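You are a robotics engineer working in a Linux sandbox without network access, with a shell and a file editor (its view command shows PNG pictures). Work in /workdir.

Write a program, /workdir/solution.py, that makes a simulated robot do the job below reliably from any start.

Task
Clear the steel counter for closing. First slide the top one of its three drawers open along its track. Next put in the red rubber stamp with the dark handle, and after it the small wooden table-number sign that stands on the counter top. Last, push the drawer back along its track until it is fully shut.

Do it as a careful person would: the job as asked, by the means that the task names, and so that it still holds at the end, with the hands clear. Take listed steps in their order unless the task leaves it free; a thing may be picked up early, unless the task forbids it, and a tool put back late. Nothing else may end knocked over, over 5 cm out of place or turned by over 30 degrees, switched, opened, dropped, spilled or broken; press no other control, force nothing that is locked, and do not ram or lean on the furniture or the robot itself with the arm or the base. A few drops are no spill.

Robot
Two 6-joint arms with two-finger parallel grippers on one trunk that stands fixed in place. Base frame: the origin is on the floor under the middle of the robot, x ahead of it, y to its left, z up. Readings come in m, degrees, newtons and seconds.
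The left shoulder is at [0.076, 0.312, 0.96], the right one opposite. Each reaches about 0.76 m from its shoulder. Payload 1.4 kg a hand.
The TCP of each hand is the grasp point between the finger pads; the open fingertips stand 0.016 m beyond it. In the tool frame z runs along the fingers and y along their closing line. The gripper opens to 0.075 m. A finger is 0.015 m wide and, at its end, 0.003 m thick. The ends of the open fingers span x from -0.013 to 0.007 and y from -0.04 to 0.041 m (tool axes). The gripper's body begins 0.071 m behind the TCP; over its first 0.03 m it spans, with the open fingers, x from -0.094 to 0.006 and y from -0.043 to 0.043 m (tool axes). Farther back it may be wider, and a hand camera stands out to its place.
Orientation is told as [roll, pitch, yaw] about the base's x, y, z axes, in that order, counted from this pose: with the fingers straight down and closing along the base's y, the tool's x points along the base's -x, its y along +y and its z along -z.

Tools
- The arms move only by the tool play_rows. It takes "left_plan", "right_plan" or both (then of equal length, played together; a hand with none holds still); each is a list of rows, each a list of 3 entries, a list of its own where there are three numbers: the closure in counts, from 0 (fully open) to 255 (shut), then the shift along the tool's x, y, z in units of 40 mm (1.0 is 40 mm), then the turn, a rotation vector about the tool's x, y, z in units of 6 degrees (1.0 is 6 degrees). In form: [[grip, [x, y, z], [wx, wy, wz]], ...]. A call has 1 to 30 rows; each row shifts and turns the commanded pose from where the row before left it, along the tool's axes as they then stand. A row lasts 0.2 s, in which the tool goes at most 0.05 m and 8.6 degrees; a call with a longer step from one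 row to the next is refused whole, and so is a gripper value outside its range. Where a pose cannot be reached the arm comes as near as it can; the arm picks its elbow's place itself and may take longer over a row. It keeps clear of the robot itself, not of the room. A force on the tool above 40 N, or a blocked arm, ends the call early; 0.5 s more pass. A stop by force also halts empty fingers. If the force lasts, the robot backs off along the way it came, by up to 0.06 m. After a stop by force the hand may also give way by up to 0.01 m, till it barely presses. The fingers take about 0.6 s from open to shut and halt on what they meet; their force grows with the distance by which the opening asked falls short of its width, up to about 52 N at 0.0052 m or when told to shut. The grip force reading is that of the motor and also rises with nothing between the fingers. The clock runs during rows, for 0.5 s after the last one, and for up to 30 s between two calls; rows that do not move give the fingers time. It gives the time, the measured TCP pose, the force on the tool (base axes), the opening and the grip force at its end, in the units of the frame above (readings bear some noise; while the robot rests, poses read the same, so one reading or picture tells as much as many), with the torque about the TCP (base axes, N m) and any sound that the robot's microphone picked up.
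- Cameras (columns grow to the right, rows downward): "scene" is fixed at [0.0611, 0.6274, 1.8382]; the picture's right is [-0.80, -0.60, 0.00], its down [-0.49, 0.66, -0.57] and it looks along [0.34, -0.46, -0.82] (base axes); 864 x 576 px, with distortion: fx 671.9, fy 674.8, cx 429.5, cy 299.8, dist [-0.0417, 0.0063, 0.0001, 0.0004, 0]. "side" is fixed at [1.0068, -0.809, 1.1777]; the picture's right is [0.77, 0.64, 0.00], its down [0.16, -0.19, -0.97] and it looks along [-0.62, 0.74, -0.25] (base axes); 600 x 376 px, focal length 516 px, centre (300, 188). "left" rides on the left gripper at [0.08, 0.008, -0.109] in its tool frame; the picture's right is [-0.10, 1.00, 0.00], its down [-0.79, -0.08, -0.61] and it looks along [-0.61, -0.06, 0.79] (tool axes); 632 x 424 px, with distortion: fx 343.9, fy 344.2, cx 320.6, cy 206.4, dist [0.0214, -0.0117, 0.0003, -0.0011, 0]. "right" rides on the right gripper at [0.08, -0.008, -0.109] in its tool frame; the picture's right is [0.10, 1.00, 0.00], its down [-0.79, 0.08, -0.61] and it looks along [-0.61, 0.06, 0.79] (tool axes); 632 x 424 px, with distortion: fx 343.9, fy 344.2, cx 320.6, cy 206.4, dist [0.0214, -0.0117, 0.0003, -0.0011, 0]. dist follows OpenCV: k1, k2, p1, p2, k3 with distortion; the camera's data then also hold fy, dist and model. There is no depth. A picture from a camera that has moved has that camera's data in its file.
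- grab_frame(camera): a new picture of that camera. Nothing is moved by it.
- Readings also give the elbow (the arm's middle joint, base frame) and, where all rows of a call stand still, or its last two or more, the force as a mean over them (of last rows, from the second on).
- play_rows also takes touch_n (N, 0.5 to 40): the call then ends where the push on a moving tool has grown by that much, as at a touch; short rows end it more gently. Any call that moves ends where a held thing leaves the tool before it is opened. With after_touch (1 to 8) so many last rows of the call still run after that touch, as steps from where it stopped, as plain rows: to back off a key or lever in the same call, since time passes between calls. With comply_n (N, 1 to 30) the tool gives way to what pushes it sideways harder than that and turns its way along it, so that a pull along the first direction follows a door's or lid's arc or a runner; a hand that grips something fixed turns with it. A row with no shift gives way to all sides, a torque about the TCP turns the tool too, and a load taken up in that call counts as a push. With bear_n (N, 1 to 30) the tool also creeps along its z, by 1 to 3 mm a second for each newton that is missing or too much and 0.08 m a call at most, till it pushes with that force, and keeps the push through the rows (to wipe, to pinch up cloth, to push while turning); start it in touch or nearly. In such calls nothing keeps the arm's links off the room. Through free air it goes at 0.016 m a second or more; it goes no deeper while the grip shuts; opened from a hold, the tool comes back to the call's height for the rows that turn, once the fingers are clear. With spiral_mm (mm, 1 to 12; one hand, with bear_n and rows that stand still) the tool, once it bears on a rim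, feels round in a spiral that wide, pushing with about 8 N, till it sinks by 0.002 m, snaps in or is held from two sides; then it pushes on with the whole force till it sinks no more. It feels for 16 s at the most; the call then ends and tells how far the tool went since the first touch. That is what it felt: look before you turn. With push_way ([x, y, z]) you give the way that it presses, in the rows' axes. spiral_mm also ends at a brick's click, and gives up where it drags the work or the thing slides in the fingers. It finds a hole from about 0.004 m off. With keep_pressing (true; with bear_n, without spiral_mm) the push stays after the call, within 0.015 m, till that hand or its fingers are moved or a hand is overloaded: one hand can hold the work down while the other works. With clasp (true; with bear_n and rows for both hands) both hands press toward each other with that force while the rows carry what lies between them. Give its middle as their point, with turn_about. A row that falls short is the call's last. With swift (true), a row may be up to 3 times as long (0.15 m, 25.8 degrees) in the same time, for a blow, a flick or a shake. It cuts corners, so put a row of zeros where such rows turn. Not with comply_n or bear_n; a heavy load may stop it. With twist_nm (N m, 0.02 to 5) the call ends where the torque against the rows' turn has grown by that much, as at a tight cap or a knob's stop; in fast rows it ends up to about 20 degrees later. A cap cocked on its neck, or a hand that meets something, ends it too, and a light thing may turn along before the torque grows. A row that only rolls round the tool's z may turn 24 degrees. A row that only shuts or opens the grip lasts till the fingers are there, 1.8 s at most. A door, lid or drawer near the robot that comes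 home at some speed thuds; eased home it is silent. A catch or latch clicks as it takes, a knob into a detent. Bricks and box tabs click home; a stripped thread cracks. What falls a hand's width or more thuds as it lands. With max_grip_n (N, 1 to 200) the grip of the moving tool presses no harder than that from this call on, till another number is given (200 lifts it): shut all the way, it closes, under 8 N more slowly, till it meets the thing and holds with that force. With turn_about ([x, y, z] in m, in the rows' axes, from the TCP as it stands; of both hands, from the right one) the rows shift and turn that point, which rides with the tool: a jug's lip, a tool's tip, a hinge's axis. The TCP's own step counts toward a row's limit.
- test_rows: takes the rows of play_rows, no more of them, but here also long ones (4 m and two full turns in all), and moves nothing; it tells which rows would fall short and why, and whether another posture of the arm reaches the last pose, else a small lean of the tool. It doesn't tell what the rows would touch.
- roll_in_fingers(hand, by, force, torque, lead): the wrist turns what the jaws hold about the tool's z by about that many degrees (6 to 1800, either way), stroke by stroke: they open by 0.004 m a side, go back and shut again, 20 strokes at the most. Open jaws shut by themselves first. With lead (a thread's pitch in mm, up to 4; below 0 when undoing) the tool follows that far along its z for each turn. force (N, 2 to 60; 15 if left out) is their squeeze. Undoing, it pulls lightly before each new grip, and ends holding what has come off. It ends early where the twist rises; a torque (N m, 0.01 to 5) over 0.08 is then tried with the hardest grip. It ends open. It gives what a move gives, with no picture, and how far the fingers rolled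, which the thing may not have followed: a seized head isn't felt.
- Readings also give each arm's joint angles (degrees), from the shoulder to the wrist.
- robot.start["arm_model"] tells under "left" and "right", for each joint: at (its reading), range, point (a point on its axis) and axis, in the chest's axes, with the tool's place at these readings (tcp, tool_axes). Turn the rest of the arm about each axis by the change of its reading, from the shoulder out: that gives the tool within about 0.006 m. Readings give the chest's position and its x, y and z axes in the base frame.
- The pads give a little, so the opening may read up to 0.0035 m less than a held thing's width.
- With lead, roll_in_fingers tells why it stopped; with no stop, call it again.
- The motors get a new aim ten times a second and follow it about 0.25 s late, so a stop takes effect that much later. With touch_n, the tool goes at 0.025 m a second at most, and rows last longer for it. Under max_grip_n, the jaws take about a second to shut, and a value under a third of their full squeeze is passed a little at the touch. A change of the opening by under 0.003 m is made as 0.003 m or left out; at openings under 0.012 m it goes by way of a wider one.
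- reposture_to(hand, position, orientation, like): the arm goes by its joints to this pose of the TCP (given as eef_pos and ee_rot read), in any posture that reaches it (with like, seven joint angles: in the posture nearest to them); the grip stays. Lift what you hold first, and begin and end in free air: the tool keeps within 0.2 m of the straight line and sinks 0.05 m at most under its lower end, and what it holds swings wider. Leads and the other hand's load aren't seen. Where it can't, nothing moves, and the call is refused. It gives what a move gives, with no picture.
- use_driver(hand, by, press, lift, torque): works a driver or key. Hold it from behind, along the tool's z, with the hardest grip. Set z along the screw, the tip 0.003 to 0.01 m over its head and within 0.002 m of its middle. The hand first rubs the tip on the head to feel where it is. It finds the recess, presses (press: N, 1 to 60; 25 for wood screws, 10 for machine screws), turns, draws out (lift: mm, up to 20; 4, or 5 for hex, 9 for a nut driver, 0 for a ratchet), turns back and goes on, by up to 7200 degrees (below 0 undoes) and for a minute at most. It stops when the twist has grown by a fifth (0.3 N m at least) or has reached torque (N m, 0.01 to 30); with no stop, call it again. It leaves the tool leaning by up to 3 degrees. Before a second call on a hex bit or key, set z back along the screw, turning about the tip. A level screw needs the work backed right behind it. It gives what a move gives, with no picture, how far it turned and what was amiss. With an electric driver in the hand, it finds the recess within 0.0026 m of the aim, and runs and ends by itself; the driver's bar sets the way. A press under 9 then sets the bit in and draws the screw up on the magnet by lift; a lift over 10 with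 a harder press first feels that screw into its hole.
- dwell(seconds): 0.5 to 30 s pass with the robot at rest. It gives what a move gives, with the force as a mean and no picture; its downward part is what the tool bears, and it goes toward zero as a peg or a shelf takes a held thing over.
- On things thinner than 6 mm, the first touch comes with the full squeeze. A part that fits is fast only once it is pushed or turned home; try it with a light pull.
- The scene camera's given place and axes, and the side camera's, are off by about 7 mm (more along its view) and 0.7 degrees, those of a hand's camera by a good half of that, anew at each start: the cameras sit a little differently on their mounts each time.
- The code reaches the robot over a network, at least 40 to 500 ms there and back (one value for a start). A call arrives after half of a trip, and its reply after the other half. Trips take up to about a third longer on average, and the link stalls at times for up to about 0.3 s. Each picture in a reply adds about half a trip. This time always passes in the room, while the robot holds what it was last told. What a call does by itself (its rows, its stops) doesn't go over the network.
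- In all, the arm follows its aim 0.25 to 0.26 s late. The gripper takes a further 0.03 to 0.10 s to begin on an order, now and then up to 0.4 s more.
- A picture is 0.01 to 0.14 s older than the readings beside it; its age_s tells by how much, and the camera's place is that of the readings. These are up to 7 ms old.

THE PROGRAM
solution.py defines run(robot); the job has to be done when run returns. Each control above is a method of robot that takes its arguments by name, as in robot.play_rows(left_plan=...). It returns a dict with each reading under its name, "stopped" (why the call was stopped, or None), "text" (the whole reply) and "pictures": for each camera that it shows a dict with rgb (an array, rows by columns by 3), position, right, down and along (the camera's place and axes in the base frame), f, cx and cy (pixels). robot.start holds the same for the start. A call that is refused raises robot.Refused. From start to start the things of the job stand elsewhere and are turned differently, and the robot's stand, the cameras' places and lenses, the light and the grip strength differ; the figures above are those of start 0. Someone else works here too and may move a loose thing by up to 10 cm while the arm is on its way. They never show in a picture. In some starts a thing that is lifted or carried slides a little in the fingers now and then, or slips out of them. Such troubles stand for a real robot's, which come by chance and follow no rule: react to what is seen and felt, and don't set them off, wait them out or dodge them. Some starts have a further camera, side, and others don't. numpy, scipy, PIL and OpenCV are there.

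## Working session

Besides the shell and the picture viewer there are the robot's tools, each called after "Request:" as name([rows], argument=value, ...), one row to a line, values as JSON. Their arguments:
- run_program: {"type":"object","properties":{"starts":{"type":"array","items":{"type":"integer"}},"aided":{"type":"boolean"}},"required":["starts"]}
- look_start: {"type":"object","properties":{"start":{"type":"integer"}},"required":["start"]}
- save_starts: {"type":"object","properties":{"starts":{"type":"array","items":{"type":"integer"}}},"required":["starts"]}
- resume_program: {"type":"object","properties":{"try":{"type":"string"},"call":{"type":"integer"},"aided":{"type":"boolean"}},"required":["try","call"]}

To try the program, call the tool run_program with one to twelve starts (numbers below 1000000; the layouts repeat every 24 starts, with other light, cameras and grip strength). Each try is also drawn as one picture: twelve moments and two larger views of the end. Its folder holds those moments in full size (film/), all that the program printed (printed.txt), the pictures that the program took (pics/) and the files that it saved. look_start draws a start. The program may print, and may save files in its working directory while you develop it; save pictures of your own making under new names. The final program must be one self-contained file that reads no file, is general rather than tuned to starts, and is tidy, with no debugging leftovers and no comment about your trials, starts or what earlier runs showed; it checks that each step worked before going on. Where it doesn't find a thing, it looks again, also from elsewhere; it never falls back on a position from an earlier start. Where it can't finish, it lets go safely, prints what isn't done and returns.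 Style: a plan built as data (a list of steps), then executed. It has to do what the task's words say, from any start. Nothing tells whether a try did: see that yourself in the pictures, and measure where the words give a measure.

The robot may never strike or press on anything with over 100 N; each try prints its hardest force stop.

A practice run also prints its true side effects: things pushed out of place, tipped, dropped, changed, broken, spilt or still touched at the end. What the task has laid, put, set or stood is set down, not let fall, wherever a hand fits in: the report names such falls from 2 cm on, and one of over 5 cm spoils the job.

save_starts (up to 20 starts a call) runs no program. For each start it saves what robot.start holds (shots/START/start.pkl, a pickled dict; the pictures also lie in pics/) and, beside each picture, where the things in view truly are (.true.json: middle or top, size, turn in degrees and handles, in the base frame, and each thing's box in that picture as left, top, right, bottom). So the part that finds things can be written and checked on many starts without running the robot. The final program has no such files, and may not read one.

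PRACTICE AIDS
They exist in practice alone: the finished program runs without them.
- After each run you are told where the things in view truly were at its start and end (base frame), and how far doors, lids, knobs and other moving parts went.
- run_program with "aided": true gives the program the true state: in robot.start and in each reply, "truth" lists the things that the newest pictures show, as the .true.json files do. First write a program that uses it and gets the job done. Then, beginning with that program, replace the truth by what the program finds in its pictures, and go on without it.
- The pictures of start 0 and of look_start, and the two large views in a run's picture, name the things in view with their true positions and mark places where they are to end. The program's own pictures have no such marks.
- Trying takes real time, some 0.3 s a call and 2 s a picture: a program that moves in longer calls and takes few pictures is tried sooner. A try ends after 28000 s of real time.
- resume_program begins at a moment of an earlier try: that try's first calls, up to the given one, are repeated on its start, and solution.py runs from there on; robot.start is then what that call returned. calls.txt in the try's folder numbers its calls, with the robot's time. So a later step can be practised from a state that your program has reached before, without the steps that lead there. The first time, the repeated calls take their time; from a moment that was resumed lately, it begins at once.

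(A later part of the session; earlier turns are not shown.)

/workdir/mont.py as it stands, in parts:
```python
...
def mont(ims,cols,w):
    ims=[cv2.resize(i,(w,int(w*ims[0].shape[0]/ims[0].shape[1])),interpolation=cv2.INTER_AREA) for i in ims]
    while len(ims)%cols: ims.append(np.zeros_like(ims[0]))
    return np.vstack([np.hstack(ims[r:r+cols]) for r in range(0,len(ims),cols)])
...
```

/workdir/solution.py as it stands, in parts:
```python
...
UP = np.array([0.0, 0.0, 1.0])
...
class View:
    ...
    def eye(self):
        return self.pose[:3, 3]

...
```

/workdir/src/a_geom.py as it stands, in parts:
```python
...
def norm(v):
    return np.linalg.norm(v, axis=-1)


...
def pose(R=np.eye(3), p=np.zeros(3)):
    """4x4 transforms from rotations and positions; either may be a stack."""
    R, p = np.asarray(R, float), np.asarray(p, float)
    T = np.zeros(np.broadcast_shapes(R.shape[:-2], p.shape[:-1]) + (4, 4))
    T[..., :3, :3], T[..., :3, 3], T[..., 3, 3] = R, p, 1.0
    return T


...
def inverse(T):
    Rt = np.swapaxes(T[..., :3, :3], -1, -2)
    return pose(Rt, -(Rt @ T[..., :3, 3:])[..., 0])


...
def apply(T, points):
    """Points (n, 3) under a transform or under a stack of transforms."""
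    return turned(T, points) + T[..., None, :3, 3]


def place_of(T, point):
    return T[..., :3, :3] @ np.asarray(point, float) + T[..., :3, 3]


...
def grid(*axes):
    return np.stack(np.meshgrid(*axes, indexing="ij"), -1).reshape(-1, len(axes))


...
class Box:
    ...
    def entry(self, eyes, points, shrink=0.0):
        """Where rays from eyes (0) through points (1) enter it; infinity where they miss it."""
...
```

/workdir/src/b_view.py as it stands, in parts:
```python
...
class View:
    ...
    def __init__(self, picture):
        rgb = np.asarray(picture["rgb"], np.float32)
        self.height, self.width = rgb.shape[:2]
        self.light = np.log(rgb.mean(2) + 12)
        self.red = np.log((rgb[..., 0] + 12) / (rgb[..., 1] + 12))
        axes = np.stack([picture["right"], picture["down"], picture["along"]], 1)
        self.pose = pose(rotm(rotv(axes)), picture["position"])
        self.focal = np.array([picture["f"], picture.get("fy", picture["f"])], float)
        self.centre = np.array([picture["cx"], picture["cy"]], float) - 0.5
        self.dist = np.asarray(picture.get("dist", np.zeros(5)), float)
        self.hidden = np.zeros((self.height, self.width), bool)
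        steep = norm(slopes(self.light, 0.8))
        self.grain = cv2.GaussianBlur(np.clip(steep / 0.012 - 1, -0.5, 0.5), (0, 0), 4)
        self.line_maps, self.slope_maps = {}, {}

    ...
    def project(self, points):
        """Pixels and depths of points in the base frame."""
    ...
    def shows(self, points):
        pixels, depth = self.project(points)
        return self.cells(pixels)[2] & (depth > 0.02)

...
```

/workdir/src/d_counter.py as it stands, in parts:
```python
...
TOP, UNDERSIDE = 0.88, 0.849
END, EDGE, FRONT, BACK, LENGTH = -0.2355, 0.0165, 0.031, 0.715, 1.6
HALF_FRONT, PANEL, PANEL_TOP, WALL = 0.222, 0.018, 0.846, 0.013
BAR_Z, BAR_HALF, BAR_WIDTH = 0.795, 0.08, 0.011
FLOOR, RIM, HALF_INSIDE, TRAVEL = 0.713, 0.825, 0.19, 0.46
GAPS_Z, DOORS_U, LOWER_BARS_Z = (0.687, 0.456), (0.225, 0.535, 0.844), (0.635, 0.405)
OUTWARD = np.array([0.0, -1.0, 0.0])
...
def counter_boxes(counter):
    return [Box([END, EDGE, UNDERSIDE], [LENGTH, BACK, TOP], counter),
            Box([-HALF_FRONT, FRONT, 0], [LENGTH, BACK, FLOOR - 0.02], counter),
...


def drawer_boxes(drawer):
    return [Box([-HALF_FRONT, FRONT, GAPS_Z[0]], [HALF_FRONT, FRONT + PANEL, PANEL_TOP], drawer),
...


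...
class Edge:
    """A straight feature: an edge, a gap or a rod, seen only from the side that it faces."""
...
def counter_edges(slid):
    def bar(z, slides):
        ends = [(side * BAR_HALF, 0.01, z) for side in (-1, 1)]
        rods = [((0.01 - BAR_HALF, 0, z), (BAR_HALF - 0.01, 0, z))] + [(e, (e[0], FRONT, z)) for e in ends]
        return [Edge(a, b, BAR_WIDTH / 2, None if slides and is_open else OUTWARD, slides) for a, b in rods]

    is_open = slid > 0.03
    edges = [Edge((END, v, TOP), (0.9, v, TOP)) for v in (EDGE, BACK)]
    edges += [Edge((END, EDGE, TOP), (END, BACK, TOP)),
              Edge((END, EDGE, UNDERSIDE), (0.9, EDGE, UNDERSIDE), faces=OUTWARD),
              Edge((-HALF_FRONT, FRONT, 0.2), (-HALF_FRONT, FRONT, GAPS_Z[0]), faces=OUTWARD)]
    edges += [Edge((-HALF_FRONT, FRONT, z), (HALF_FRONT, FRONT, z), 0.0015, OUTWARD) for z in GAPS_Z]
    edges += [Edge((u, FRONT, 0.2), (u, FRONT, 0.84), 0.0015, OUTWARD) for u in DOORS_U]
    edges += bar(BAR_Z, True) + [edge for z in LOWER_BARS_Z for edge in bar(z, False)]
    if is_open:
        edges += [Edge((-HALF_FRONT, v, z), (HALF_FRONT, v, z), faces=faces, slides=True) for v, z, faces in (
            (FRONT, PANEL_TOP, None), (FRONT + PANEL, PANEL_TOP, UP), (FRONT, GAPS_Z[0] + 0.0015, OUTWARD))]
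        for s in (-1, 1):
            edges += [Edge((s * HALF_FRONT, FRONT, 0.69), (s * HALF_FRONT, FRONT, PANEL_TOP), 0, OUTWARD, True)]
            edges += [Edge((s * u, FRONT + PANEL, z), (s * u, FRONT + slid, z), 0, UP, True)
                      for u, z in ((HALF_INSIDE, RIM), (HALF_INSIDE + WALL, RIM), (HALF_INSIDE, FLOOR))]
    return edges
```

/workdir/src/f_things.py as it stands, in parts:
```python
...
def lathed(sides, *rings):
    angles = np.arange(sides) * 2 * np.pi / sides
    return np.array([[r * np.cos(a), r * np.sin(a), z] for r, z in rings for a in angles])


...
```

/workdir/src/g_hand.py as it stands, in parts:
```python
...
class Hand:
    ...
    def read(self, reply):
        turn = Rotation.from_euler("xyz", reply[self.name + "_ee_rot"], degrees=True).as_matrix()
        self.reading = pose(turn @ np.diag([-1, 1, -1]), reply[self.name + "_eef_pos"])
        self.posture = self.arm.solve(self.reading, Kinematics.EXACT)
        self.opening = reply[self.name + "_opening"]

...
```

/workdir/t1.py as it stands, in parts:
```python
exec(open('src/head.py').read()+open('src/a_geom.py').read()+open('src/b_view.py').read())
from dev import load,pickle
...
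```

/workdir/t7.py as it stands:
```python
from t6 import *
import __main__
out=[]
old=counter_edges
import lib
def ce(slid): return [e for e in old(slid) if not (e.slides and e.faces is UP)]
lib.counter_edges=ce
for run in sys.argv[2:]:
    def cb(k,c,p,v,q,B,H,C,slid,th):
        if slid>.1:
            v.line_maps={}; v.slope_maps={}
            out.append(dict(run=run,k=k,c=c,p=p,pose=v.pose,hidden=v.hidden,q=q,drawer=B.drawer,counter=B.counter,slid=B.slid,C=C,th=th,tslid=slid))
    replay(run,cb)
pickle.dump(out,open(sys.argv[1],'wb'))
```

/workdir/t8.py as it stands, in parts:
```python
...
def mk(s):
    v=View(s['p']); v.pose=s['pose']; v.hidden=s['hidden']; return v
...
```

View /workdir/view/a.png

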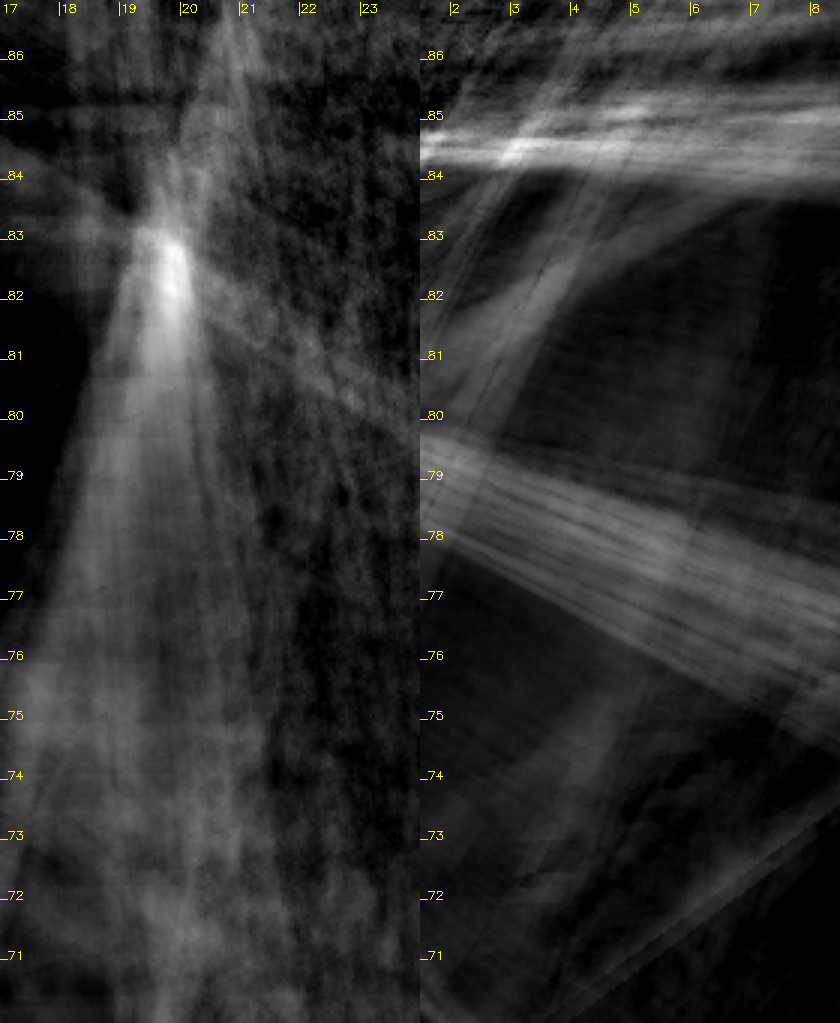

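```bash
cd /workdir && python - <<'E'
def sub(p,a,b):
    s=open(p).read(); assert a in s,(p,a); open(p,'w').write(s.replace(a,b))
p='src/d_counter.py'
sub(p,'HALF_FRONT, PANEL, PANEL_TOP, WALL = 0.222, 0.018, 0.846, 0.013','HALF_FRONT, PANEL, PANEL_TOP = 0.222, 0.016, 0.846')
sub(p,'FLOOR, RIM, HALF_INSIDE, TRAVEL = 0.713, 0.825, 0.19, 0.46','FLOOR, RIM, HALF_INSIDE, HALF_OUTSIDE, INSIDE_V, TRAVEL = 0.713, 0.827, 0.187, 0.1985, (0.0625, 0.61), 0.46')
sub(p,'''            Box([-HALF_INSIDE - WALL, FRONT, 0.7], [-HALF_INSIDE, 0.62, RIM], drawer),
            Box([HALF_INSIDE, FRONT, 0.7], [HALF_INSIDE + WALL, 0.62, RIM], drawer),
            Box([-HALF_INSIDE, FRONT, 0.69], [HALF_INSIDE, 0.62, FLOOR], drawer)]''','''            Box([-HALF_OUTSIDE, FRONT, 0.7], [HALF_OUTSIDE, INSIDE_V[0], RIM], drawer),
            Box([-HALF_OUTSIDE, FRONT, 0.7], [-HALF_INSIDE, INSIDE_V[1], RIM], drawer),
            Box([HALF_INSIDE, FRONT, 0.7], [HALF_OUTSIDE, INSIDE_V[1], RIM], drawer),
            Box([-HALF_INSIDE, FRONT, 0.69], [HALF_INSIDE, INSIDE_V[1], FLOOR], drawer)]''')
sub(p,'''        for s in (-1, 1):
            edges += [Edge((s * HALF_FRONT, FRONT, 0.69), (s * HALF_FRONT, FRONT, PANEL_TOP), 0, OUTWARD, True)]
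            edges += [Edge((s * u, FRONT + PANEL, z), (s * u, FRONT + slid, z), 0, UP, True)
                      for u, z in ((HALF_INSIDE, RIM), (HALF_INSIDE + WALL, RIM), (HALF_INSIDE, FLOOR))]
''','''        for s in (-1, 1):
            edges += [Edge((s * HALF_FRONT, FRONT, 0.69), (s * HALF_FRONT, FRONT, PANEL_TOP), 0, OUTWARD, True),
                      Edge((s * HALF_OUTSIDE, INSIDE_V[0], RIM), (s * HALF_OUTSIDE, slid, RIM), 0, UP, True)]
''')
sub(p,'''            Box([-HALF_FRONT, FRONT, 0], [-HALF_INSIDE, BACK, TOP], counter),
            Box([HALF_INSIDE, FRONT, 0], [LENGTH, BACK, TOP], counter)]''','''            Box([-HALF_FRONT, FRONT, 0], [-HALF_OUTSIDE, BACK, TOP], counter),
            Box([HALF_OUTSIDE, FRONT, 0], [LENGTH, BACK, TOP], counter)]''')
p='src/b_view.py'
sub(p,'''        self.red = np.log((rgb[..., 0] + 12) / (rgb[..., 1] + 12))
''','''        self.red = np.log((rgb[..., 0] + 12) / (rgb[..., 1] + 12))
        self.blue = np.log((rgb[..., 2] + 12) / (rgb[..., 0] + 12))
''')
E
cat > src/f_zcontents.py <<'E'
# ---------------------------------------------------------------- what lies in the drawer

CELL = 0.0025
PLAN_U, PLAN_V = np.arange(-HALF_INSIDE, HALF_INSIDE, CELL), np.arange(*INSIDE_V, CELL)
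ROLL_TOP, ROLL_RADIUS, PEN_TOP = 0.77, 0.028, 0.725


def disc(radius):
    return cv2.getStructuringElement(cv2.MORPH_ELLIPSE, (2 * round(radius / CELL) + 1,) * 2)


class Heap:
    """A solid that covers some cells of the drawer's floor plan up to one height."""

    def __init__(self, taken, top, drawer):
        self.into, self.top = inverse(drawer @ pose(p=[PLAN_U[0], PLAN_V[0], 0])), top
        outside, inside = (cv2.distanceTransform(np.uint8(m), cv2.DIST_L2, 5) for m in (~taken, taken))
        self.aside = np.minimum(outside - inside, 400) * CELL

    def distance(self, points):
        local = apply(self.into, points)
        cells = np.rint(local[..., :2] / CELL).astype(int)
        near = np.clip(cells, 0, np.array(self.aside.shape) - 1)
        beyond = norm(cells - near) * CELL
        aside, above = self.aside[near[..., 0], near[..., 1]], local[..., 2] - self.top
        aside = np.where(beyond > 0, np.maximum(aside, 0) + beyond, aside)
        return np.hypot(np.maximum(aside, 0), np.maximum(above, 0)) + np.minimum(np.maximum(aside, above), 0)


class Contents:
    """The drawer's floor plan: till rolls, pens, and what no picture has shown yet."""

    def __init__(self):
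        self.cores, self.blue, self.top_seen, self.floor_seen = np.zeros((4, len(PLAN_U), len(PLAN_V)), bool)

    @staticmethod
    def level(view, image, z, drawer, screens):
        """An image as it falls on a level of the drawer, and where that level is seen."""
        points = apply(drawer, grid(PLAN_U, PLAN_V, [z]))
        seen = view.shows(points) & np.all([solid.entry(view.eye, points) > 1 for solid in screens], 0)
        pixels = np.float32(view.project(points)[0]).reshape(len(PLAN_U), -1, 2)
        return cv2.remap(cv2.GaussianBlur(image, (0, 0), 0.8), pixels, None, cv2.INTER_LINEAR), \
            seen.reshape(len(PLAN_U), -1)

    def learn(self, view, drawer, screens):
        """A roll shows as a dark core in a light disc, a pen by its blue ends."""
        light, seen = self.level(view, view.light, ROLL_TOP, drawer, screens)
        colour = [self.level(view, image, ROLL_TOP, drawer, screens)[0] for image in (view.blue, view.red)]
        ring = disc(0.018) - np.pad(disc(0.0105), 3)
        dip = cv2.erode(np.where(seen, light, np.inf), ring) - cv2.dilate(light, disc(0.0025))
        plain = np.all([cv2.morphologyEx(c, cv2.MORPH_TOPHAT, disc(0.02)) < 0.2 for c in colour], 0)
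        seen = cv2.erode(np.uint8(seen), disc(0.01)) > 0
        self.dip = dip * seen * plain
        self.cores |= (dip > 0.12) & plain & seen
        self.top_seen |= seen
        blue, seen = self.level(view, view.blue, PEN_TOP - 0.005, drawer, screens)
        self.bl = cv2.morphologyEx(blue, cv2.MORPH_TOPHAT, disc(0.015)) * seen
        self.blue |= (self.bl > 0.25) & seen
        self.floor_seen |= seen

    def heaps(self, drawer):
        rolls = cv2.dilate(np.uint8(self.cores), disc(ROLL_RADIUS - CELL)) > 0
        along_pens = np.ones((round(0.08 / CELL) | 1, 3), np.uint8)
        pens = cv2.morphologyEx(np.uint8(self.blue), cv2.MORPH_CLOSE, along_pens) > 0
        return [Heap(rolls | ~self.top_seen, ROLL_TOP, drawer), Heap(pens | ~self.floor_seen, PEN_TOP, drawer)]
E
mv src/f_zcontents.py src/g_contents.py; mv src/g_hand.py src/h_hand.py; mv src/h_plan.py src/i_plan.py
cat > t9.py <<'E'
from t8 import *
ims=[]
for s in V:
    v=mk(s); c=Contents(); D=s['drawer']; scr=counter_boxes(s['counter'])+drawer_boxes(D)[:-1]
    c.learn(v,D,scr)
    if c.top_seen.sum()<3000: continue
    L,seen=c.level(v,v.light,ROLL_TOP,D,scr)
    im=cv2.cvtColor(np.uint8(np.clip((np.exp(L)-12)/255,0,1)**.7*255*(.4+.6*seen)),cv2.COLOR_GRAY2BGR); im[c.cores]=(0,0,255); im[c.blue]=(255,100,0)
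    im=cv2.resize(im[:,:160].transpose(1,0,2)[::-1].copy(),None,fx=2,fy=2); cv2.putText(im,s['run'][9:]+' %d %s'%(s['k'],s['c']),(3,15),0,.5,(0,255,255)); ims.append(im)
    n,lab=cv2.connectedComponents(np.uint8(c.dip>.05))
    print(s['run'],s['k'],s['c'],[(round(PLAN_U[np.nonzero(lab==k)[0]].mean()*1e3),round(PLAN_V[np.nonzero(lab==k)[1]].mean()*1e3),round(float(c.dip[lab==k].max()),2)) for k in range(1,n)],'blue %.2f'%c.bl.max())
cv2.imwrite('view/a.png',mont(ims,6,300))
E
export OMP_NUM_THREADS=1; python t7.py va.pkl 003_start1 004_start16 & python t7.py vb.pkl 004_start11 004_start14 004_start3; wait; python t9.py
```

```text
003_start1 25 scene [(-2, 128, 0.09), (33, 108, 0.3), (30, 185, 0.3), (31, 263, 0.72), (81, 129, 0.1), (113, 106, 0.35), (113, 263, 0.74), (114, 183, 0.32)] blue 0.68
003_start1 26 side [(29, 110, 0.66), (28, 185, 0.8), (28, 263, 0.89), (82, 123, 0.14)] blue 0.69
003_start1 39 left [(-12, 169, 0.07), (37, 176, 0.32), (41, 95, 0.7), (77, 96, 0.12), (124, 93, 0.55), (124, 174, 0.29)] blue 0.64
003_start1 41 left [(-34, 130, 0.05), (-26, 168, 0.08), (36, 176, 0.96), (41, 95, 0.84), (116, 139, 0.06), (124, 93, 0.67), (121, 175, 0.74)] blue 0.73
003_start1 42 scene [(-3, 128, 0.09), (32, 108, 0.3), (30, 185, 0.28), (31, 263, 0.69), (81, 129, 0.12), (113, 106, 0.34), (113, 263, 0.77), (114, 183, 0.33)] blue 0.64
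003_start1 43 side [(-89, 314, 0.07), (28, 110, 0.73), (28, 185, 0.8), (28, 263, 0.86), (81, 124, 0.2)] blue 0.71
004_start16 20 scene [(33, 105, 0.95), (77, 109, 0.05), (113, 103, 1.02)] blue 0.66
004_start16 21 side [(33, 106, 0.26)] blue 0.52
004_start16 26 scene [(33, 104, 0.89), (77, 108, 0.06), (113, 102, 0.92)] blue 0.67
004_start16 40 left [(38, 260, 0.66), (52, 231, 0.14), (71, 265, 0.06), (123, 260, 0.67), (138, 225, 0.05)] blue 0.82
004_start16 43 left [(42, 178, 0.4), (46, 96, 1.16), (131, 93, 1.16), (132, 176, 0.25)] blue 0.90
004_start14 21 scene [(28, 185, 0.94), (31, 108, 0.95), (30, 263, 0.83), (111, 106, 0.93), (113, 183, 0.87), (112, 264, 0.84)] blue 0.79
004_start14 35 left [(-150, 377, 0.07), (31, 185, 0.39), (117, 183, 0.34), (116, 265, 0.87), (133, 315, 0.06)] blue 0.89
004_start14 37 left [(33, 183, 0.85), (118, 101, 0.98), (120, 180, 0.87)] blue 0.90
004_start3 18 scene [(-11, 278, 0.11), (2, 174, 0.14), (2, 250, 0.08), (38, 105, 1.1), (35, 183, 1.11), (36, 260, 1.15), (82, 174, 0.09), (86, 250, 0.06), (118, 103, 1.04), (118, 260, 1.13), (120, 180, 1.03)] blue 0.67
004_start3 32 left [(33, 251, 0.63), (38, 93, 1.17), (71, 73, 0.06), (121, 91, 1.19), (147, 64, 0.09)] blue 0.95
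004_start3 34 left [(-27, 70, 0.06), (33, 254, 0.63), (38, 95, 1.22), (123, 93, 1.23)] blue 0.94/workdir/src/g_contents.py:53: RuntimeWarning: invalid value encountered in multiply
  self.dip = dip * seen * plain
```

View /workdir/view/a.png

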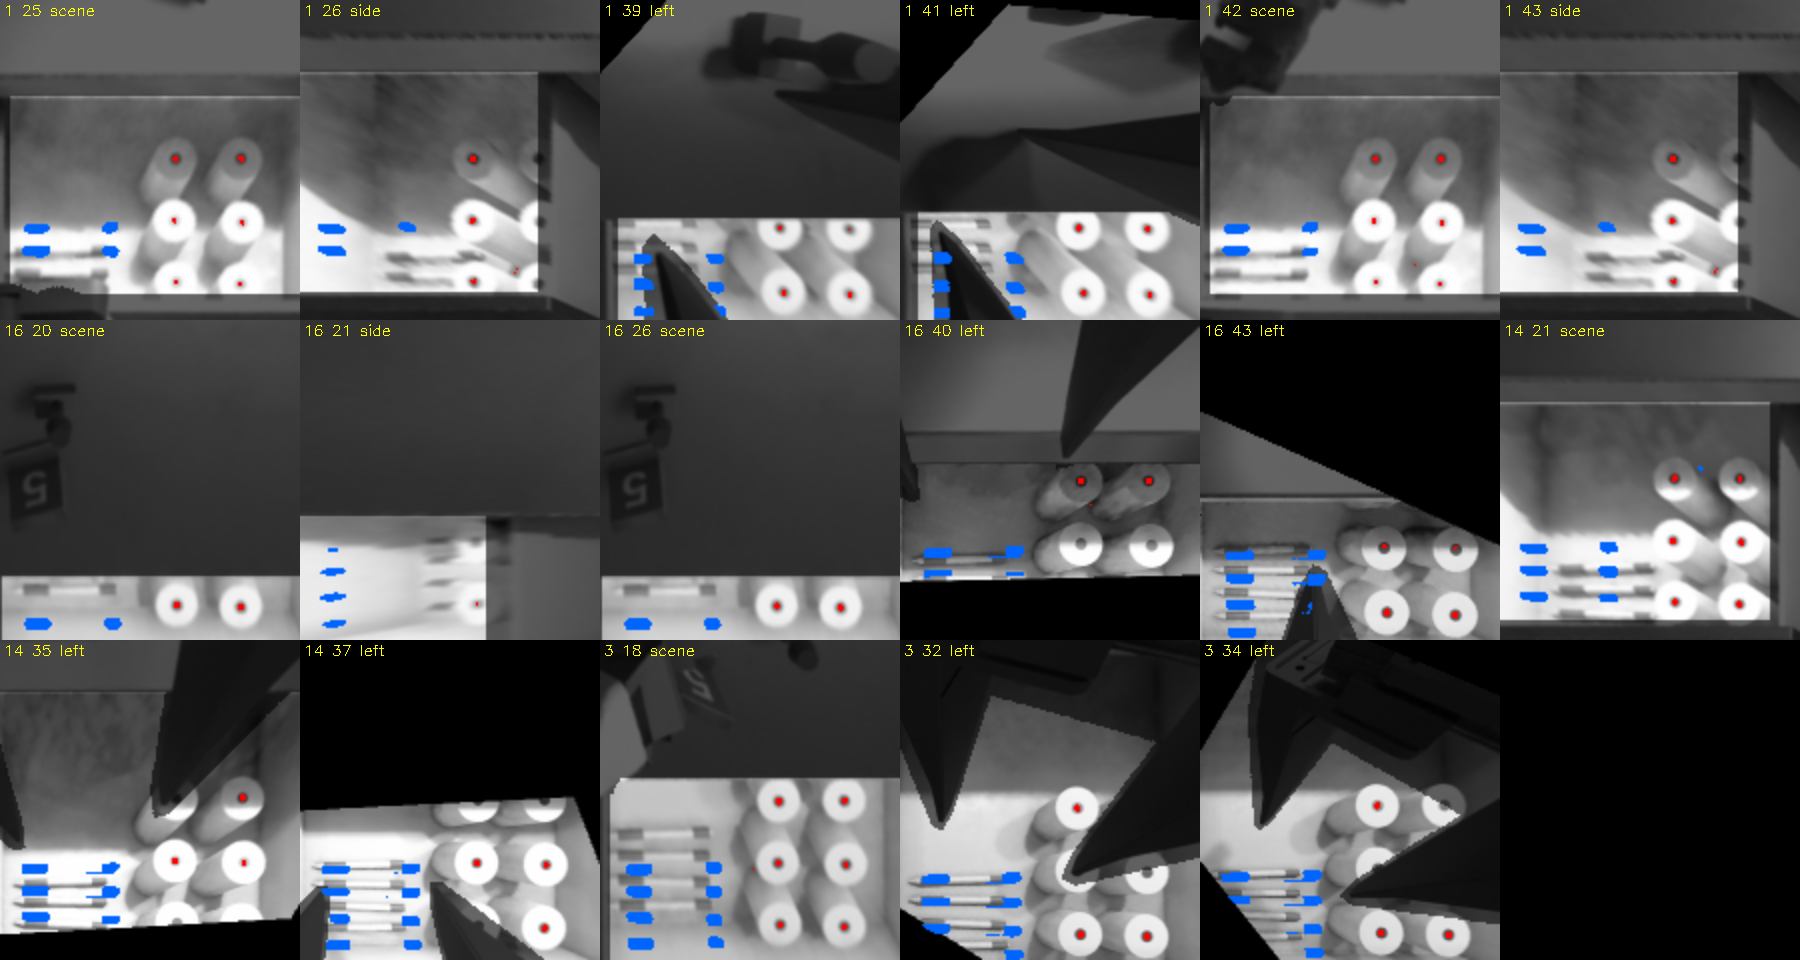

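```bash
cd /workdir && python - <<'E'
p='src/g_contents.py'; s=open(p).read()
a=s.index('    def learn(self'); b=s.index('    def heaps')
s=s[:a]+'''    def learn(self, view, drawer, screens):
        """A roll shows as a dark core in an even disc, a pen by its blue ends."""
        light, seen = self.level(view, view.light, ROLL_TOP, drawer, screens)
        core, near, far = (np.array([np.roll(light, np.rint(spoke[:2] / CELL).astype(int), (0, 1))
                                     for spoke in lathed(16, (radius, 0))]) for radius in (0.003, 0.012, 0.021))
        roundness = np.mean(np.tanh((near - core) / 0.08) - np.tanh(np.abs(far - near) / 0.2), 0)
        seen = cv2.erode(np.uint8(seen), disc(0.012)) > 0
        self.dip = roundness * seen
        self.cores |= (roundness > 0.55) & seen
        self.top_seen |= seen
        blue, seen = self.level(view, view.blue, PEN_TOP - 0.005, drawer, screens)
        self.bl = cv2.morphologyEx(blue, cv2.MORPH_TOPHAT, disc(0.015)) * seen
        self.blue |= cv2.morphologyEx(np.uint8(self.bl > 0.25), cv2.MORPH_OPEN, np.ones((3, 3), np.uint8)) > 0
        self.floor_seen |= seen

'''+s[b:]
open(p,'w').write(s)
E
sed -i 's/c.dip>.05/c.dip>.4/' t9.py; python t9.py
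cat > t10.py <<'E'
from t8 import *
rows=[]
for s in V:
    v=mk(s); c=Contents(); D=s['drawer']; c.learn(v,D,counter_boxes(s['counter'])+drawer_boxes(D)[:-1])
    n,lab=cv2.connectedComponents(np.uint8(c.dip>.55)); eye=place_of(inverse(D),v.eye)
    for k in range(1,n):
        p=np.array([PLAN_U[np.nonzero(lab==k)[0]].mean(),PLAN_V[np.nonzero(lab==k)[1]].mean()])
        i=int(p[0]>.075); j=int(round((p[1]-.105)/.078))
        if 0<=j<3 and s['c']!='side' and s['q']>.19: rows.append((p,(eye[:2]-p)/(eye[2]-ROLL_TOP),i,j))
A=[];b=[]
for p,sl,i,j in rows:
    A.append([1,i,0,0,-sl[0]]); b.append(p[0]); A.append([0,0,1,j,-sl[1]]); b.append(p[1])
x=np.linalg.lstsq(np.array(A),np.array(b),rcond=None)[0]; print(x,np.std(np.array(A)@x-b))
E
python t10.py
```

```text
003_start1 25 scene [(-162, 145, 0.41), (-143, 145, 0.46), (-104, 141, 0.64), (-82, 285, 0.51), (-67, 148, 0.46), (-59, 116, 0.52), (-57, 146, 0.48), (-34, 286, 0.46), (-10, 247, 0.52), (12, 285, 0.46), (30, 185, 0.97), (33, 110, 0.97), (32, 262, 0.74), (28, 296, 0.43), (41, 158, 0.41), (39, 215, 0.49), (88, 195, 0.44), (89, 284, 0.48), (112, 109, 0.96), (112, 138, 0.42), (114, 183, 0.96), (112, 262, 0.8), (120, 215, 0.6), (123, 154, 0.5), (131, 290, 0.51), (162, 315, 0.41), (163, 275, 0.4)] blue 0.68
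003_start1 26 side [(-102, 305, 0.43), (-89, 270, 0.5), (-89, 315, 0.4), (-89, 348, 0.46), (-78, 138, 0.48), (-76, 115, 0.42), (-53, 139, 0.52), (-42, 326, 0.49), (-42, 138, 0.44), (-25, 135, 0.64), (-12, 348, 0.41), (-4, 110, 0.42), (0, 253, 0.51), (3, 135, 0.44), (32, 139, 0.6), (30, 111, 0.68), (28, 185, 0.9), (29, 261, 0.72), (39, 326, 0.45), (61, 208, 0.4), (64, 204, 0.42), (81, 121, 0.69), (82, 193, 0.49), (81, 319, 0.41)] blue 0.69
003_start1 39 left [(-148, 100, 0.43), (-149, 129, 0.46), (-149, 157, 0.52), (-76, 153, 0.62), (-23, 126, 0.43), (-27, 155, 0.41), (-12, 168, 0.43), (41, 96, 0.82), (37, 174, 0.61), (41, 143, 0.47), (56, 126, 0.43), (73, 98, 0.52), (70, 169, 0.56), (124, 94, 0.83), (123, 173, 0.59), (138, 124, 0.48)] blue 0.64
003_start1 41 left [(-82, 154, 0.5), (-84, 181, 0.43), (-33, 127, 0.5), (-22, 168, 0.53), (29, 145, 0.7), (35, 175, 0.78), (41, 95, 0.89), (62, 157, 0.52), (74, 90, 0.63), (89, 170, 0.49), (96, 83, 0.42), (113, 142, 0.66), (124, 93, 0.84), (122, 174, 0.86)] blue 0.73
003_start1 42 scene [(-162, 145, 0.43), (-142, 116, 0.54), (-141, 144, 0.47), (-103, 113, 0.62), (-104, 142, 0.64), (-127, 286, 0.4), (-119, 223, 0.43), (-65, 115, 0.52), (-67, 148, 0.45), (-57, 146, 0.5), (-38, 313, 0.53), (-9, 246, 0.45), (30, 185, 0.96), (28, 293, 0.47), (33, 110, 0.97), (32, 262, 0.75), (40, 214, 0.49), (61, 273, 0.41), (89, 198, 0.46), (112, 109, 0.95), (111, 136, 0.49), (114, 183, 0.96), (113, 262, 0.75), (119, 214, 0.49), (123, 154, 0.51), (127, 291, 0.53), (163, 256, 0.41), (168, 118, 0.43)] blue 0.64
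003_start1 43 side [(-90, 313, 0.55), (-88, 273, 0.44), (-77, 139, 0.5), (-76, 115, 0.4), (-49, 139, 0.51), (-49, 326, 0.41), (-25, 136, 0.63), (-3, 110, 0.44), (0, 278, 0.58), (3, 135, 0.45), (25, 140, 0.47), (23, 293, 0.52), (30, 111, 0.68), (28, 185, 0.9), (29, 261, 0.72), (37, 139, 0.56), (41, 215, 0.43), (53, 278, 0.49), (59, 206, 0.43), (72, 308, 0.45), (81, 121, 0.67), (82, 193, 0.48)] blue 0.71
004_start16 20 scene [(-163, 96, 0.47), (-116, 98, 0.43), (-88, 98, 0.41), (-53, 124, 0.43), (6, 95, 0.4), (33, 105, 0.91), (104, 70, 0.44), (113, 103, 0.91), (143, 95, 0.45), (178, 99, 0.49), (178, 114, 0.51), (183, 65, 0.42), (183, 84, 0.49)] blue 0.66
004_start16 21 side [(-14, 132, 0.71), (-15, 186, 0.6), (-13, 103, 0.71), (-16, 159, 0.52), (29, 137, 0.5), (30, 106, 0.7), (30, 184, 0.6)] blue 0.52
004_start16 26 scene [(-163, 96, 0.47), (-116, 96, 0.41), (-54, 123, 0.45), (-49, 125, 0.41), (33, 104, 0.88), (104, 70, 0.48), (113, 102, 0.9), (143, 95, 0.41), (178, 98, 0.47), (178, 114, 0.49), (183, 65, 0.45), (183, 83, 0.44)] blue 0.67
004_start16 40 left [(-184, 178, 0.56), (-183, 221, 0.48), (-182, 204, 0.55), (-151, 167, 0.47), (-127, 259, 0.48), (-98, 245, 0.45), (-66, 168, 0.43), (-58, 168, 0.45), (-22, 166, 0.47), (-19, 236, 0.45), (-18, 243, 0.43), (-14, 215, 0.41), (38, 182, 0.75), (39, 258, 0.76), (52, 231, 0.46), (58, 235, 0.44), (68, 188, 0.42), (123, 260, 0.75), (126, 180, 0.79), (151, 245, 0.45), (157, 185, 0.55), (154, 259, 0.57)] blue 0.82
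004_start16 43 left [(-154, 120, 0.41), (-154, 179, 0.47), (-152, 90, 0.42), (-133, 178, 0.47), (-129, 90, 0.44), (-111, 181, 0.41), (-99, 180, 0.43), (-91, 181, 0.54), (-60, 179, 0.51), (-17, 175, 0.45), (-6, 201, 0.41), (19, 78, 0.52), (19, 151, 0.45), (25, 203, 0.52), (46, 95, 0.95), (42, 176, 0.69), (54, 148, 0.42), (61, 122, 0.64), (66, 198, 0.42), (71, 155, 0.51), (76, 85, 0.68), (131, 92, 0.95), (131, 174, 0.69), (153, 120, 0.62), (151, 145, 0.44)] blue 0.90
004_start14 21 scene [(-142, 120, 0.44), (-142, 146, 0.42), (-112, 121, 0.45), (-111, 147, 0.44), (-83, 146, 0.49), (-53, 144, 0.62), (-50, 116, 0.62), (-61, 331, 0.43), (-21, 320, 0.44), (1, 118, 0.63), (3, 315, 0.53), (3, 148, 0.41), (4, 246, 0.42), (31, 109, 0.98), (28, 185, 0.98), (32, 155, 0.48), (30, 262, 0.61), (54, 132, 0.67), (38, 215, 0.41), (54, 205, 0.47), (60, 332, 0.49), (81, 260, 0.43), (91, 153, 0.49), (111, 106, 0.98), (114, 184, 0.99), (111, 261, 0.63), (118, 154, 0.48), (128, 133, 0.53), (126, 213, 0.41), (136, 204, 0.43)] blue 0.79
004_start14 35 left [(-181, 344, 0.51), (-167, 130, 0.6), (-167, 153, 0.51), (-164, 353, 0.41), (-159, 130, 0.44), (-153, 130, 0.44), (-153, 155, 0.49), (-150, 373, 0.7), (-131, 130, 0.5), (-106, 154, 0.78), (-129, 269, 0.52), (-127, 365, 0.55), (-100, 129, 0.75), (-120, 338, 0.6), (-107, 325, 0.41), (-103, 354, 0.64), (-89, 322, 0.63), (-79, 352, 0.58), (-66, 130, 0.7), (-64, 157, 0.67), (-64, 319, 0.45), (-48, 349, 0.43), (-41, 373, 0.47), (-28, 301, 0.51), (-22, 160, 0.42), (-22, 229, 0.51), (-17, 244, 0.54), (-8, 143, 0.43), (2, 204, 0.51), (1, 373, 0.41), (8, 205, 0.41), (13, 138, 0.48), (23, 214, 0.51), (24, 155, 0.49), (31, 185, 1.0), (50, 159, 0.46), (106, 154, 0.68), (115, 262, 0.66), (117, 183, 1.0), (137, 139, 0.54), (138, 160, 0.65), (136, 210, 0.41),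 (136, 235, 0.4), (133, 289, 0.41), (134, 315, 0.62), (143, 253, 0.45), (162, 358, 0.44)] blue 0.89
004_start14 37 left [(-153, 178, 0.46), (-136, 176, 0.46), (-108, 95, 0.45), (-108, 175, 0.58), (-98, 150, 0.61), (-91, 175, 0.64), (-64, 99, 0.57), (-68, 126, 0.61), (-66, 152, 0.64), (-65, 179, 0.59), (-24, 184, 0.5), (-9, 228, 0.45), (2, 225, 0.51), (11, 160, 0.6), (33, 183, 1.0), (42, 153, 0.48), (59, 163, 0.64), (53, 230, 0.4), (64, 186, 0.52), (81, 158, 0.45), (84, 225, 0.46), (101, 158, 0.44), (117, 101, 0.99), (119, 181, 1.0), (133, 130, 0.68), (133, 153, 0.61), (128, 229, 0.42), (139, 79, 0.56), (146, 162, 0.47), (151, 180, 0.41)] blue 0.90
004_start3 18 scene [(-158, 132, 0.66), (-159, 164, 0.51), (-159, 195, 0.42), (-158, 222, 0.44), (-137, 133, 0.42), (-139, 164, 0.49), (-138, 195, 0.4), (-139, 223, 0.41), (-124, 103, 0.43), (-118, 166, 0.41), (-99, 165, 0.43), (-61, 161, 0.5), (-64, 135, 0.4), (-58, 193, 0.53), (-61, 224, 0.52), (-59, 130, 0.51), (-52, 135, 0.42), (-9, 144, 0.46), (4, 174, 0.63), (6, 251, 0.59), (34, 183, 0.92), (36, 260, 0.93), (37, 105, 0.88), (68, 275, 0.41), (73, 235, 0.43), (86, 175, 0.4), (87, 252, 0.63), (117, 103, 0.87), (119, 181, 0.87), (117, 260, 0.93), (128, 230, 0.51), (168, 125, 0.5), (168, 212, 0.59)] blue 0.67
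004_start3 32 left [(-124, 130, 0.4), (-117, 155, 0.48), (-102, 130, 0.6), (-84, 130, 0.44), (-65, 132, 0.57), (-64, 160, 0.53), (-64, 103, 0.49), (-63, 313, 0.42), (-19, 94, 0.46), (-4, 145, 0.49), (-7, 213, 0.47), (14, 143, 0.54), (28, 223, 0.41), (34, 251, 0.97), (37, 94, 0.92), (63, 78, 0.43), (68, 100, 0.42), (73, 143, 0.43), (120, 91, 0.92), (144, 121, 0.63), (144, 148, 0.74), (151, 91, 0.53)] blue 0.95
004_start3 34 left [(-143, 343, 0.42), (-69, 89, 0.47), (-71, 142, 0.63), (-70, 169, 0.55), (-28, 105, 0.57), (-32, 174, 0.54), (-32, 235, 0.43), (-19, 155, 0.42), (-14, 91, 0.51), (-16, 217, 0.43), (2, 215, 0.55), (18, 228, 0.42), (34, 254, 0.97), (39, 95, 0.9), (41, 225, 0.47), (68, 105, 0.66), (64, 251, 0.69), (122, 93, 0.94), (153, 85, 0.42)] blue 0.94
[-0.0233  0.1353  0.1144  0.0678  0.014 ] 0.04038312887457372
```

```bash
cd /workdir && python - <<'E'
p='src/g_contents.py'; s=open(p).read()
a=s.index('        core, near, far'); b=s.index('        self.top_seen |= seen')
s=s[:a]+'''        core, near, far = (np.array([np.roll(light, np.rint(spoke[:2] / CELL).astype(int), (0, 1))
                                     for spoke in lathed(16, (radius, 0))]) for radius in (0.003, 0.012, 0.02))
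        dip = np.quantile(np.minimum(near, far) - core, 0.1, 0) - 2 * np.median(np.abs(far - near), 0)
        seen = cv2.erode(np.uint8(seen), disc(0.012)) > 0
        self.dip = dip * seen
        self.cores |= (dip > 0.15) & seen
'''+s[b:]
open(p,'w').write(s)
E
sed -i 's/c.dip>.4/c.dip>.03/' t9.py; python t9.py; sed -i 's/c.dip>.55/c.dip>.2/' t10.py; python t10.py
```

```text
003_start1 25 scene [(-144, 145, 0.05), (-91, 142, 0.14), (-61, 146, 0.32), (33, 110, 0.3), (31, 185, 0.28), (31, 262, 0.65), (113, 108, 0.33), (115, 183, 0.32), (113, 263, 0.69)] blue 0.68
003_start1 26 side [(-49, 138, 0.17), (29, 111, 0.7), (23, 139, 0.19), (29, 185, 0.77), (29, 262, 0.85), (37, 138, 0.04), (83, 122, 0.14)] blue 0.69
003_start1 39 left [(-77, 154, 0.14), (37, 174, 0.12), (42, 96, 0.72), (71, 168, 0.04), (73, 98, 0.04), (124, 94, 0.6)] blue 0.64
003_start1 41 left [(-84, 155, 0.06), (35, 175, 0.94), (42, 95, 0.86), (124, 93, 0.64), (121, 174, 0.74)] blue 0.73
003_start1 42 scene [(-144, 145, 0.06), (-142, 118, 0.04), (-91, 142, 0.13), (-88, 114, 0.14), (-63, 116, 0.26), (-61, 146, 0.34), (32, 110, 0.28), (31, 185, 0.27), (31, 261, 0.59), (113, 108, 0.33), (115, 183, 0.33), (113, 263, 0.65)] blue 0.64
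003_start1 43 side [(-76, 140, 0.09), (-49, 138, 0.12), (29, 111, 0.73), (23, 139, 0.21), (29, 185, 0.81), (28, 261, 0.79), (81, 122, 0.19)] blue 0.71
004_start16 20 scene [(33, 105, 0.91), (113, 103, 0.92)] blue 0.66
004_start16 21 side [(-12, 103, 0.22), (-14, 133, 0.3), (-17, 185, 0.17), (31, 105, 0.18)] blue 0.52
004_start16 26 scene [(33, 104, 0.87), (112, 101, 0.9)] blue 0.67
004_start16 40 left [(-132, 168, 0.07), (38, 183, 0.3), (38, 259, 0.66), (48, 230, 0.04), (69, 186, 0.17), (122, 259, 0.68), (127, 181, 0.23)] blue 0.82
004_start16 43 left [(-156, 179, 0.05), (-134, 178, 0.14), (-59, 179, 0.16), (46, 96, 1.17), (42, 176, 0.58), (131, 92, 1.17), (131, 174, 0.51)] blue 0.90
004_start14 21 scene [(-111, 120, 0.18), (-111, 148, 0.06), (-88, 120, 0.12), (-64, 118, 0.04), (-63, 145, 0.05), (-48, 117, 0.11), (-57, 145, 0.04), (-43, 145, 0.13), (-14, 120, 0.08), (0, 118, 0.26), (1, 148, 0.23), (31, 109, 0.89), (29, 186, 0.88), (30, 261, 0.87), (47, 136, 0.12), (81, 260, 0.05), (112, 106, 0.89), (114, 184, 0.83), (111, 262, 0.8)] blue 0.79
004_start14 35 left [(-154, 130, 0.06), (-153, 155, 0.31), (-133, 130, 0.2), (-133, 155, 0.31), (-90, 154, 0.13), (-86, 128, 0.1), (-65, 130, 0.52), (-64, 157, 0.48), (-17, 241, 0.07), (31, 186, 0.39), (117, 183, 0.34), (115, 263, 0.84), (133, 311, 0.06), (136, 318, 0.04)] blue 0.89
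004_start14 37 left [(-67, 153, 0.19), (-66, 179, 0.25), (-64, 100, 0.03), (-65, 126, 0.18), (33, 182, 0.84), (61, 163, 0.05), (117, 101, 0.99), (119, 181, 0.86), (128, 230, 0.04), (133, 133, 0.03)] blue 0.90
004_start3 18 scene [(-159, 133, 0.04), (-161, 165, 0.06), (-159, 223, 0.04), (-59, 193, 0.04), (6, 175, 0.15), (34, 183, 1.08), (36, 260, 1.1), (37, 106, 1.07), (117, 104, 1.0), (119, 181, 1.08), (117, 261, 1.11)] blue 0.67
004_start3 32 left [(-157, 158, 0.1), (-138, 158, 0.1), (-66, 133, 0.19), (-64, 161, 0.28), (-65, 104, 0.21), (14, 143, 0.06), (34, 251, 0.64), (37, 93, 1.18), (121, 91, 1.2)] blue 0.95
004_start3 34 left [(-72, 169, 0.41), (-69, 143, 0.11), (1, 215, 0.07), (34, 254, 0.64), (39, 95, 1.21), (63, 249, 0.04), (122, 93, 1.22)] blue 0.94
[-0.0011  0.1143  0.1036  0.074   0.008 ] 0.029691757012309392
```

```bash
cd /workdir && python - <<'E'
p='src/g_contents.py'; s=open(p).read()
s=s.replace('''        seen = cv2.erode(np.uint8(seen), disc(0.012)) > 0
        self.dip = dip * seen
        self.cores |= (dip > 0.15) & seen
''','''        tint = np.maximum(*(tinted(self.level(view, image, ROLL_TOP, drawer, screens)[0])
                            for image in (view.blue, view.red)))
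        seen = cv2.erode(np.uint8(seen), disc(0.012)) > 0
        self.dip = dip * seen * (tint < 0.15)
        self.cores |= (dip > 0.2) & (tint < 0.15) & seen
''').replace('''cv2.morphologyEx(blue, cv2.MORPH_TOPHAT, disc(0.015)) * seen''','tinted(blue) * seen').replace('''class Heap:''','''def tinted(plan):
    """By how much small patches of a plan stand out."""
    return cv2.morphologyEx(plan, cv2.MORPH_TOPHAT, disc(0.015))


class Heap:''').replace('0.77, 0.028','0.777, 0.028')
open(p,'w').write(s)
E
python t9.py; python t10.py
```

```text
003_start1 25 scene [(-93, 138, 0.1), (30, 105, 0.3), (28, 180, 0.27), (29, 257, 0.65), (109, 104, 0.36), (110, 258, 0.7), (111, 179, 0.32)] blue 0.68
003_start1 26 side [(39, 108, 0.37), (39, 180, 0.77), (36, 253, 0.15), (41, 256, 0.73), (51, 133, 0.04), (92, 116, 0.16)] blue 0.69
003_start1 39 left [(34, 104, 0.7), (29, 180, 0.1), (61, 175, 0.05), (66, 105, 0.05), (115, 102, 0.56), (116, 178, 0.13)] blue 0.64
003_start1 41 left [(18, 153, 0.07), (26, 181, 0.91), (32, 104, 0.84), (109, 180, 0.73), (112, 101, 0.67)] blue 0.73
003_start1 42 scene [(-107, 110, 0.05), (-102, 110, 0.03), (-92, 138, 0.1), (-91, 110, 0.22), (30, 105, 0.3), (28, 180, 0.26), (29, 257, 0.6), (109, 104, 0.35), (110, 258, 0.66), (111, 178, 0.34)] blue 0.64
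003_start1 43 side [(-14, 130, 0.04), (39, 108, 0.4), (39, 180, 0.8), (39, 255, 0.83), (91, 118, 0.2)] blue 0.71
004_start16 20 scene [(32, 111, 0.89), (111, 109, 0.88)] blue 0.66
004_start16 21 side [(48, 109, 0.13)] blue 0.52
004_start16 26 scene [(32, 110, 0.91), (111, 108, 0.91)] blue 0.67
004_start16 40 left [(-151, 165, 0.17), (33, 181, 0.46), (33, 255, 0.68), (48, 230, 0.03), (62, 184, 0.1), (115, 256, 0.61), (119, 179, 0.25)] blue 0.82
004_start16 43 left [(-159, 180, 0.05), (41, 99, 1.17), (37, 178, 0.54), (68, 88, 0.03), (124, 95, 1.16), (125, 175, 0.5)] blue 0.90
004_start14 21 scene [(-54, 113, 0.03), (-54, 140, 0.06), (-38, 113, 0.1), (-34, 143, 0.04), (8, 113, 0.13), (34, 181, 0.87), (37, 106, 0.89), (36, 258, 0.88), (53, 131, 0.1), (86, 255, 0.06), (117, 104, 0.91), (119, 179, 0.88), (117, 257, 0.77)] blue 0.79
004_start14 35 left [(-149, 365, 0.03), (-117, 128, 0.03), (-109, 128, 0.06), (-99, 128, 0.12), (-94, 153, 0.11), (-19, 239, 0.08), (27, 182, 0.39), (110, 180, 0.34), (108, 257, 0.82), (127, 308, 0.06)] blue 0.89
004_start14 37 left [(27, 184, 0.85), (52, 165, 0.06), (109, 104, 0.97), (112, 181, 0.86)] blue 0.90
004_start3 18 scene [(3, 181, 0.13), (34, 113, 1.03), (32, 189, 1.06), (32, 266, 1.13), (114, 111, 0.95), (114, 266, 1.03), (117, 187, 1.1)] blue 0.67
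004_start3 32 left [(-7, 145, 0.04), (11, 143, 0.1), (29, 249, 0.64), (32, 95, 1.19), (114, 92, 1.19)] blue 0.95
004_start3 34 left [(-4, 215, 0.07), (27, 252, 0.64), (32, 98, 1.22), (56, 248, 0.04), (112, 96, 1.22)] blue 0.94
[ 0.0272  0.0874  0.1037  0.0774 -0.0014] 0.012820796911782844
```

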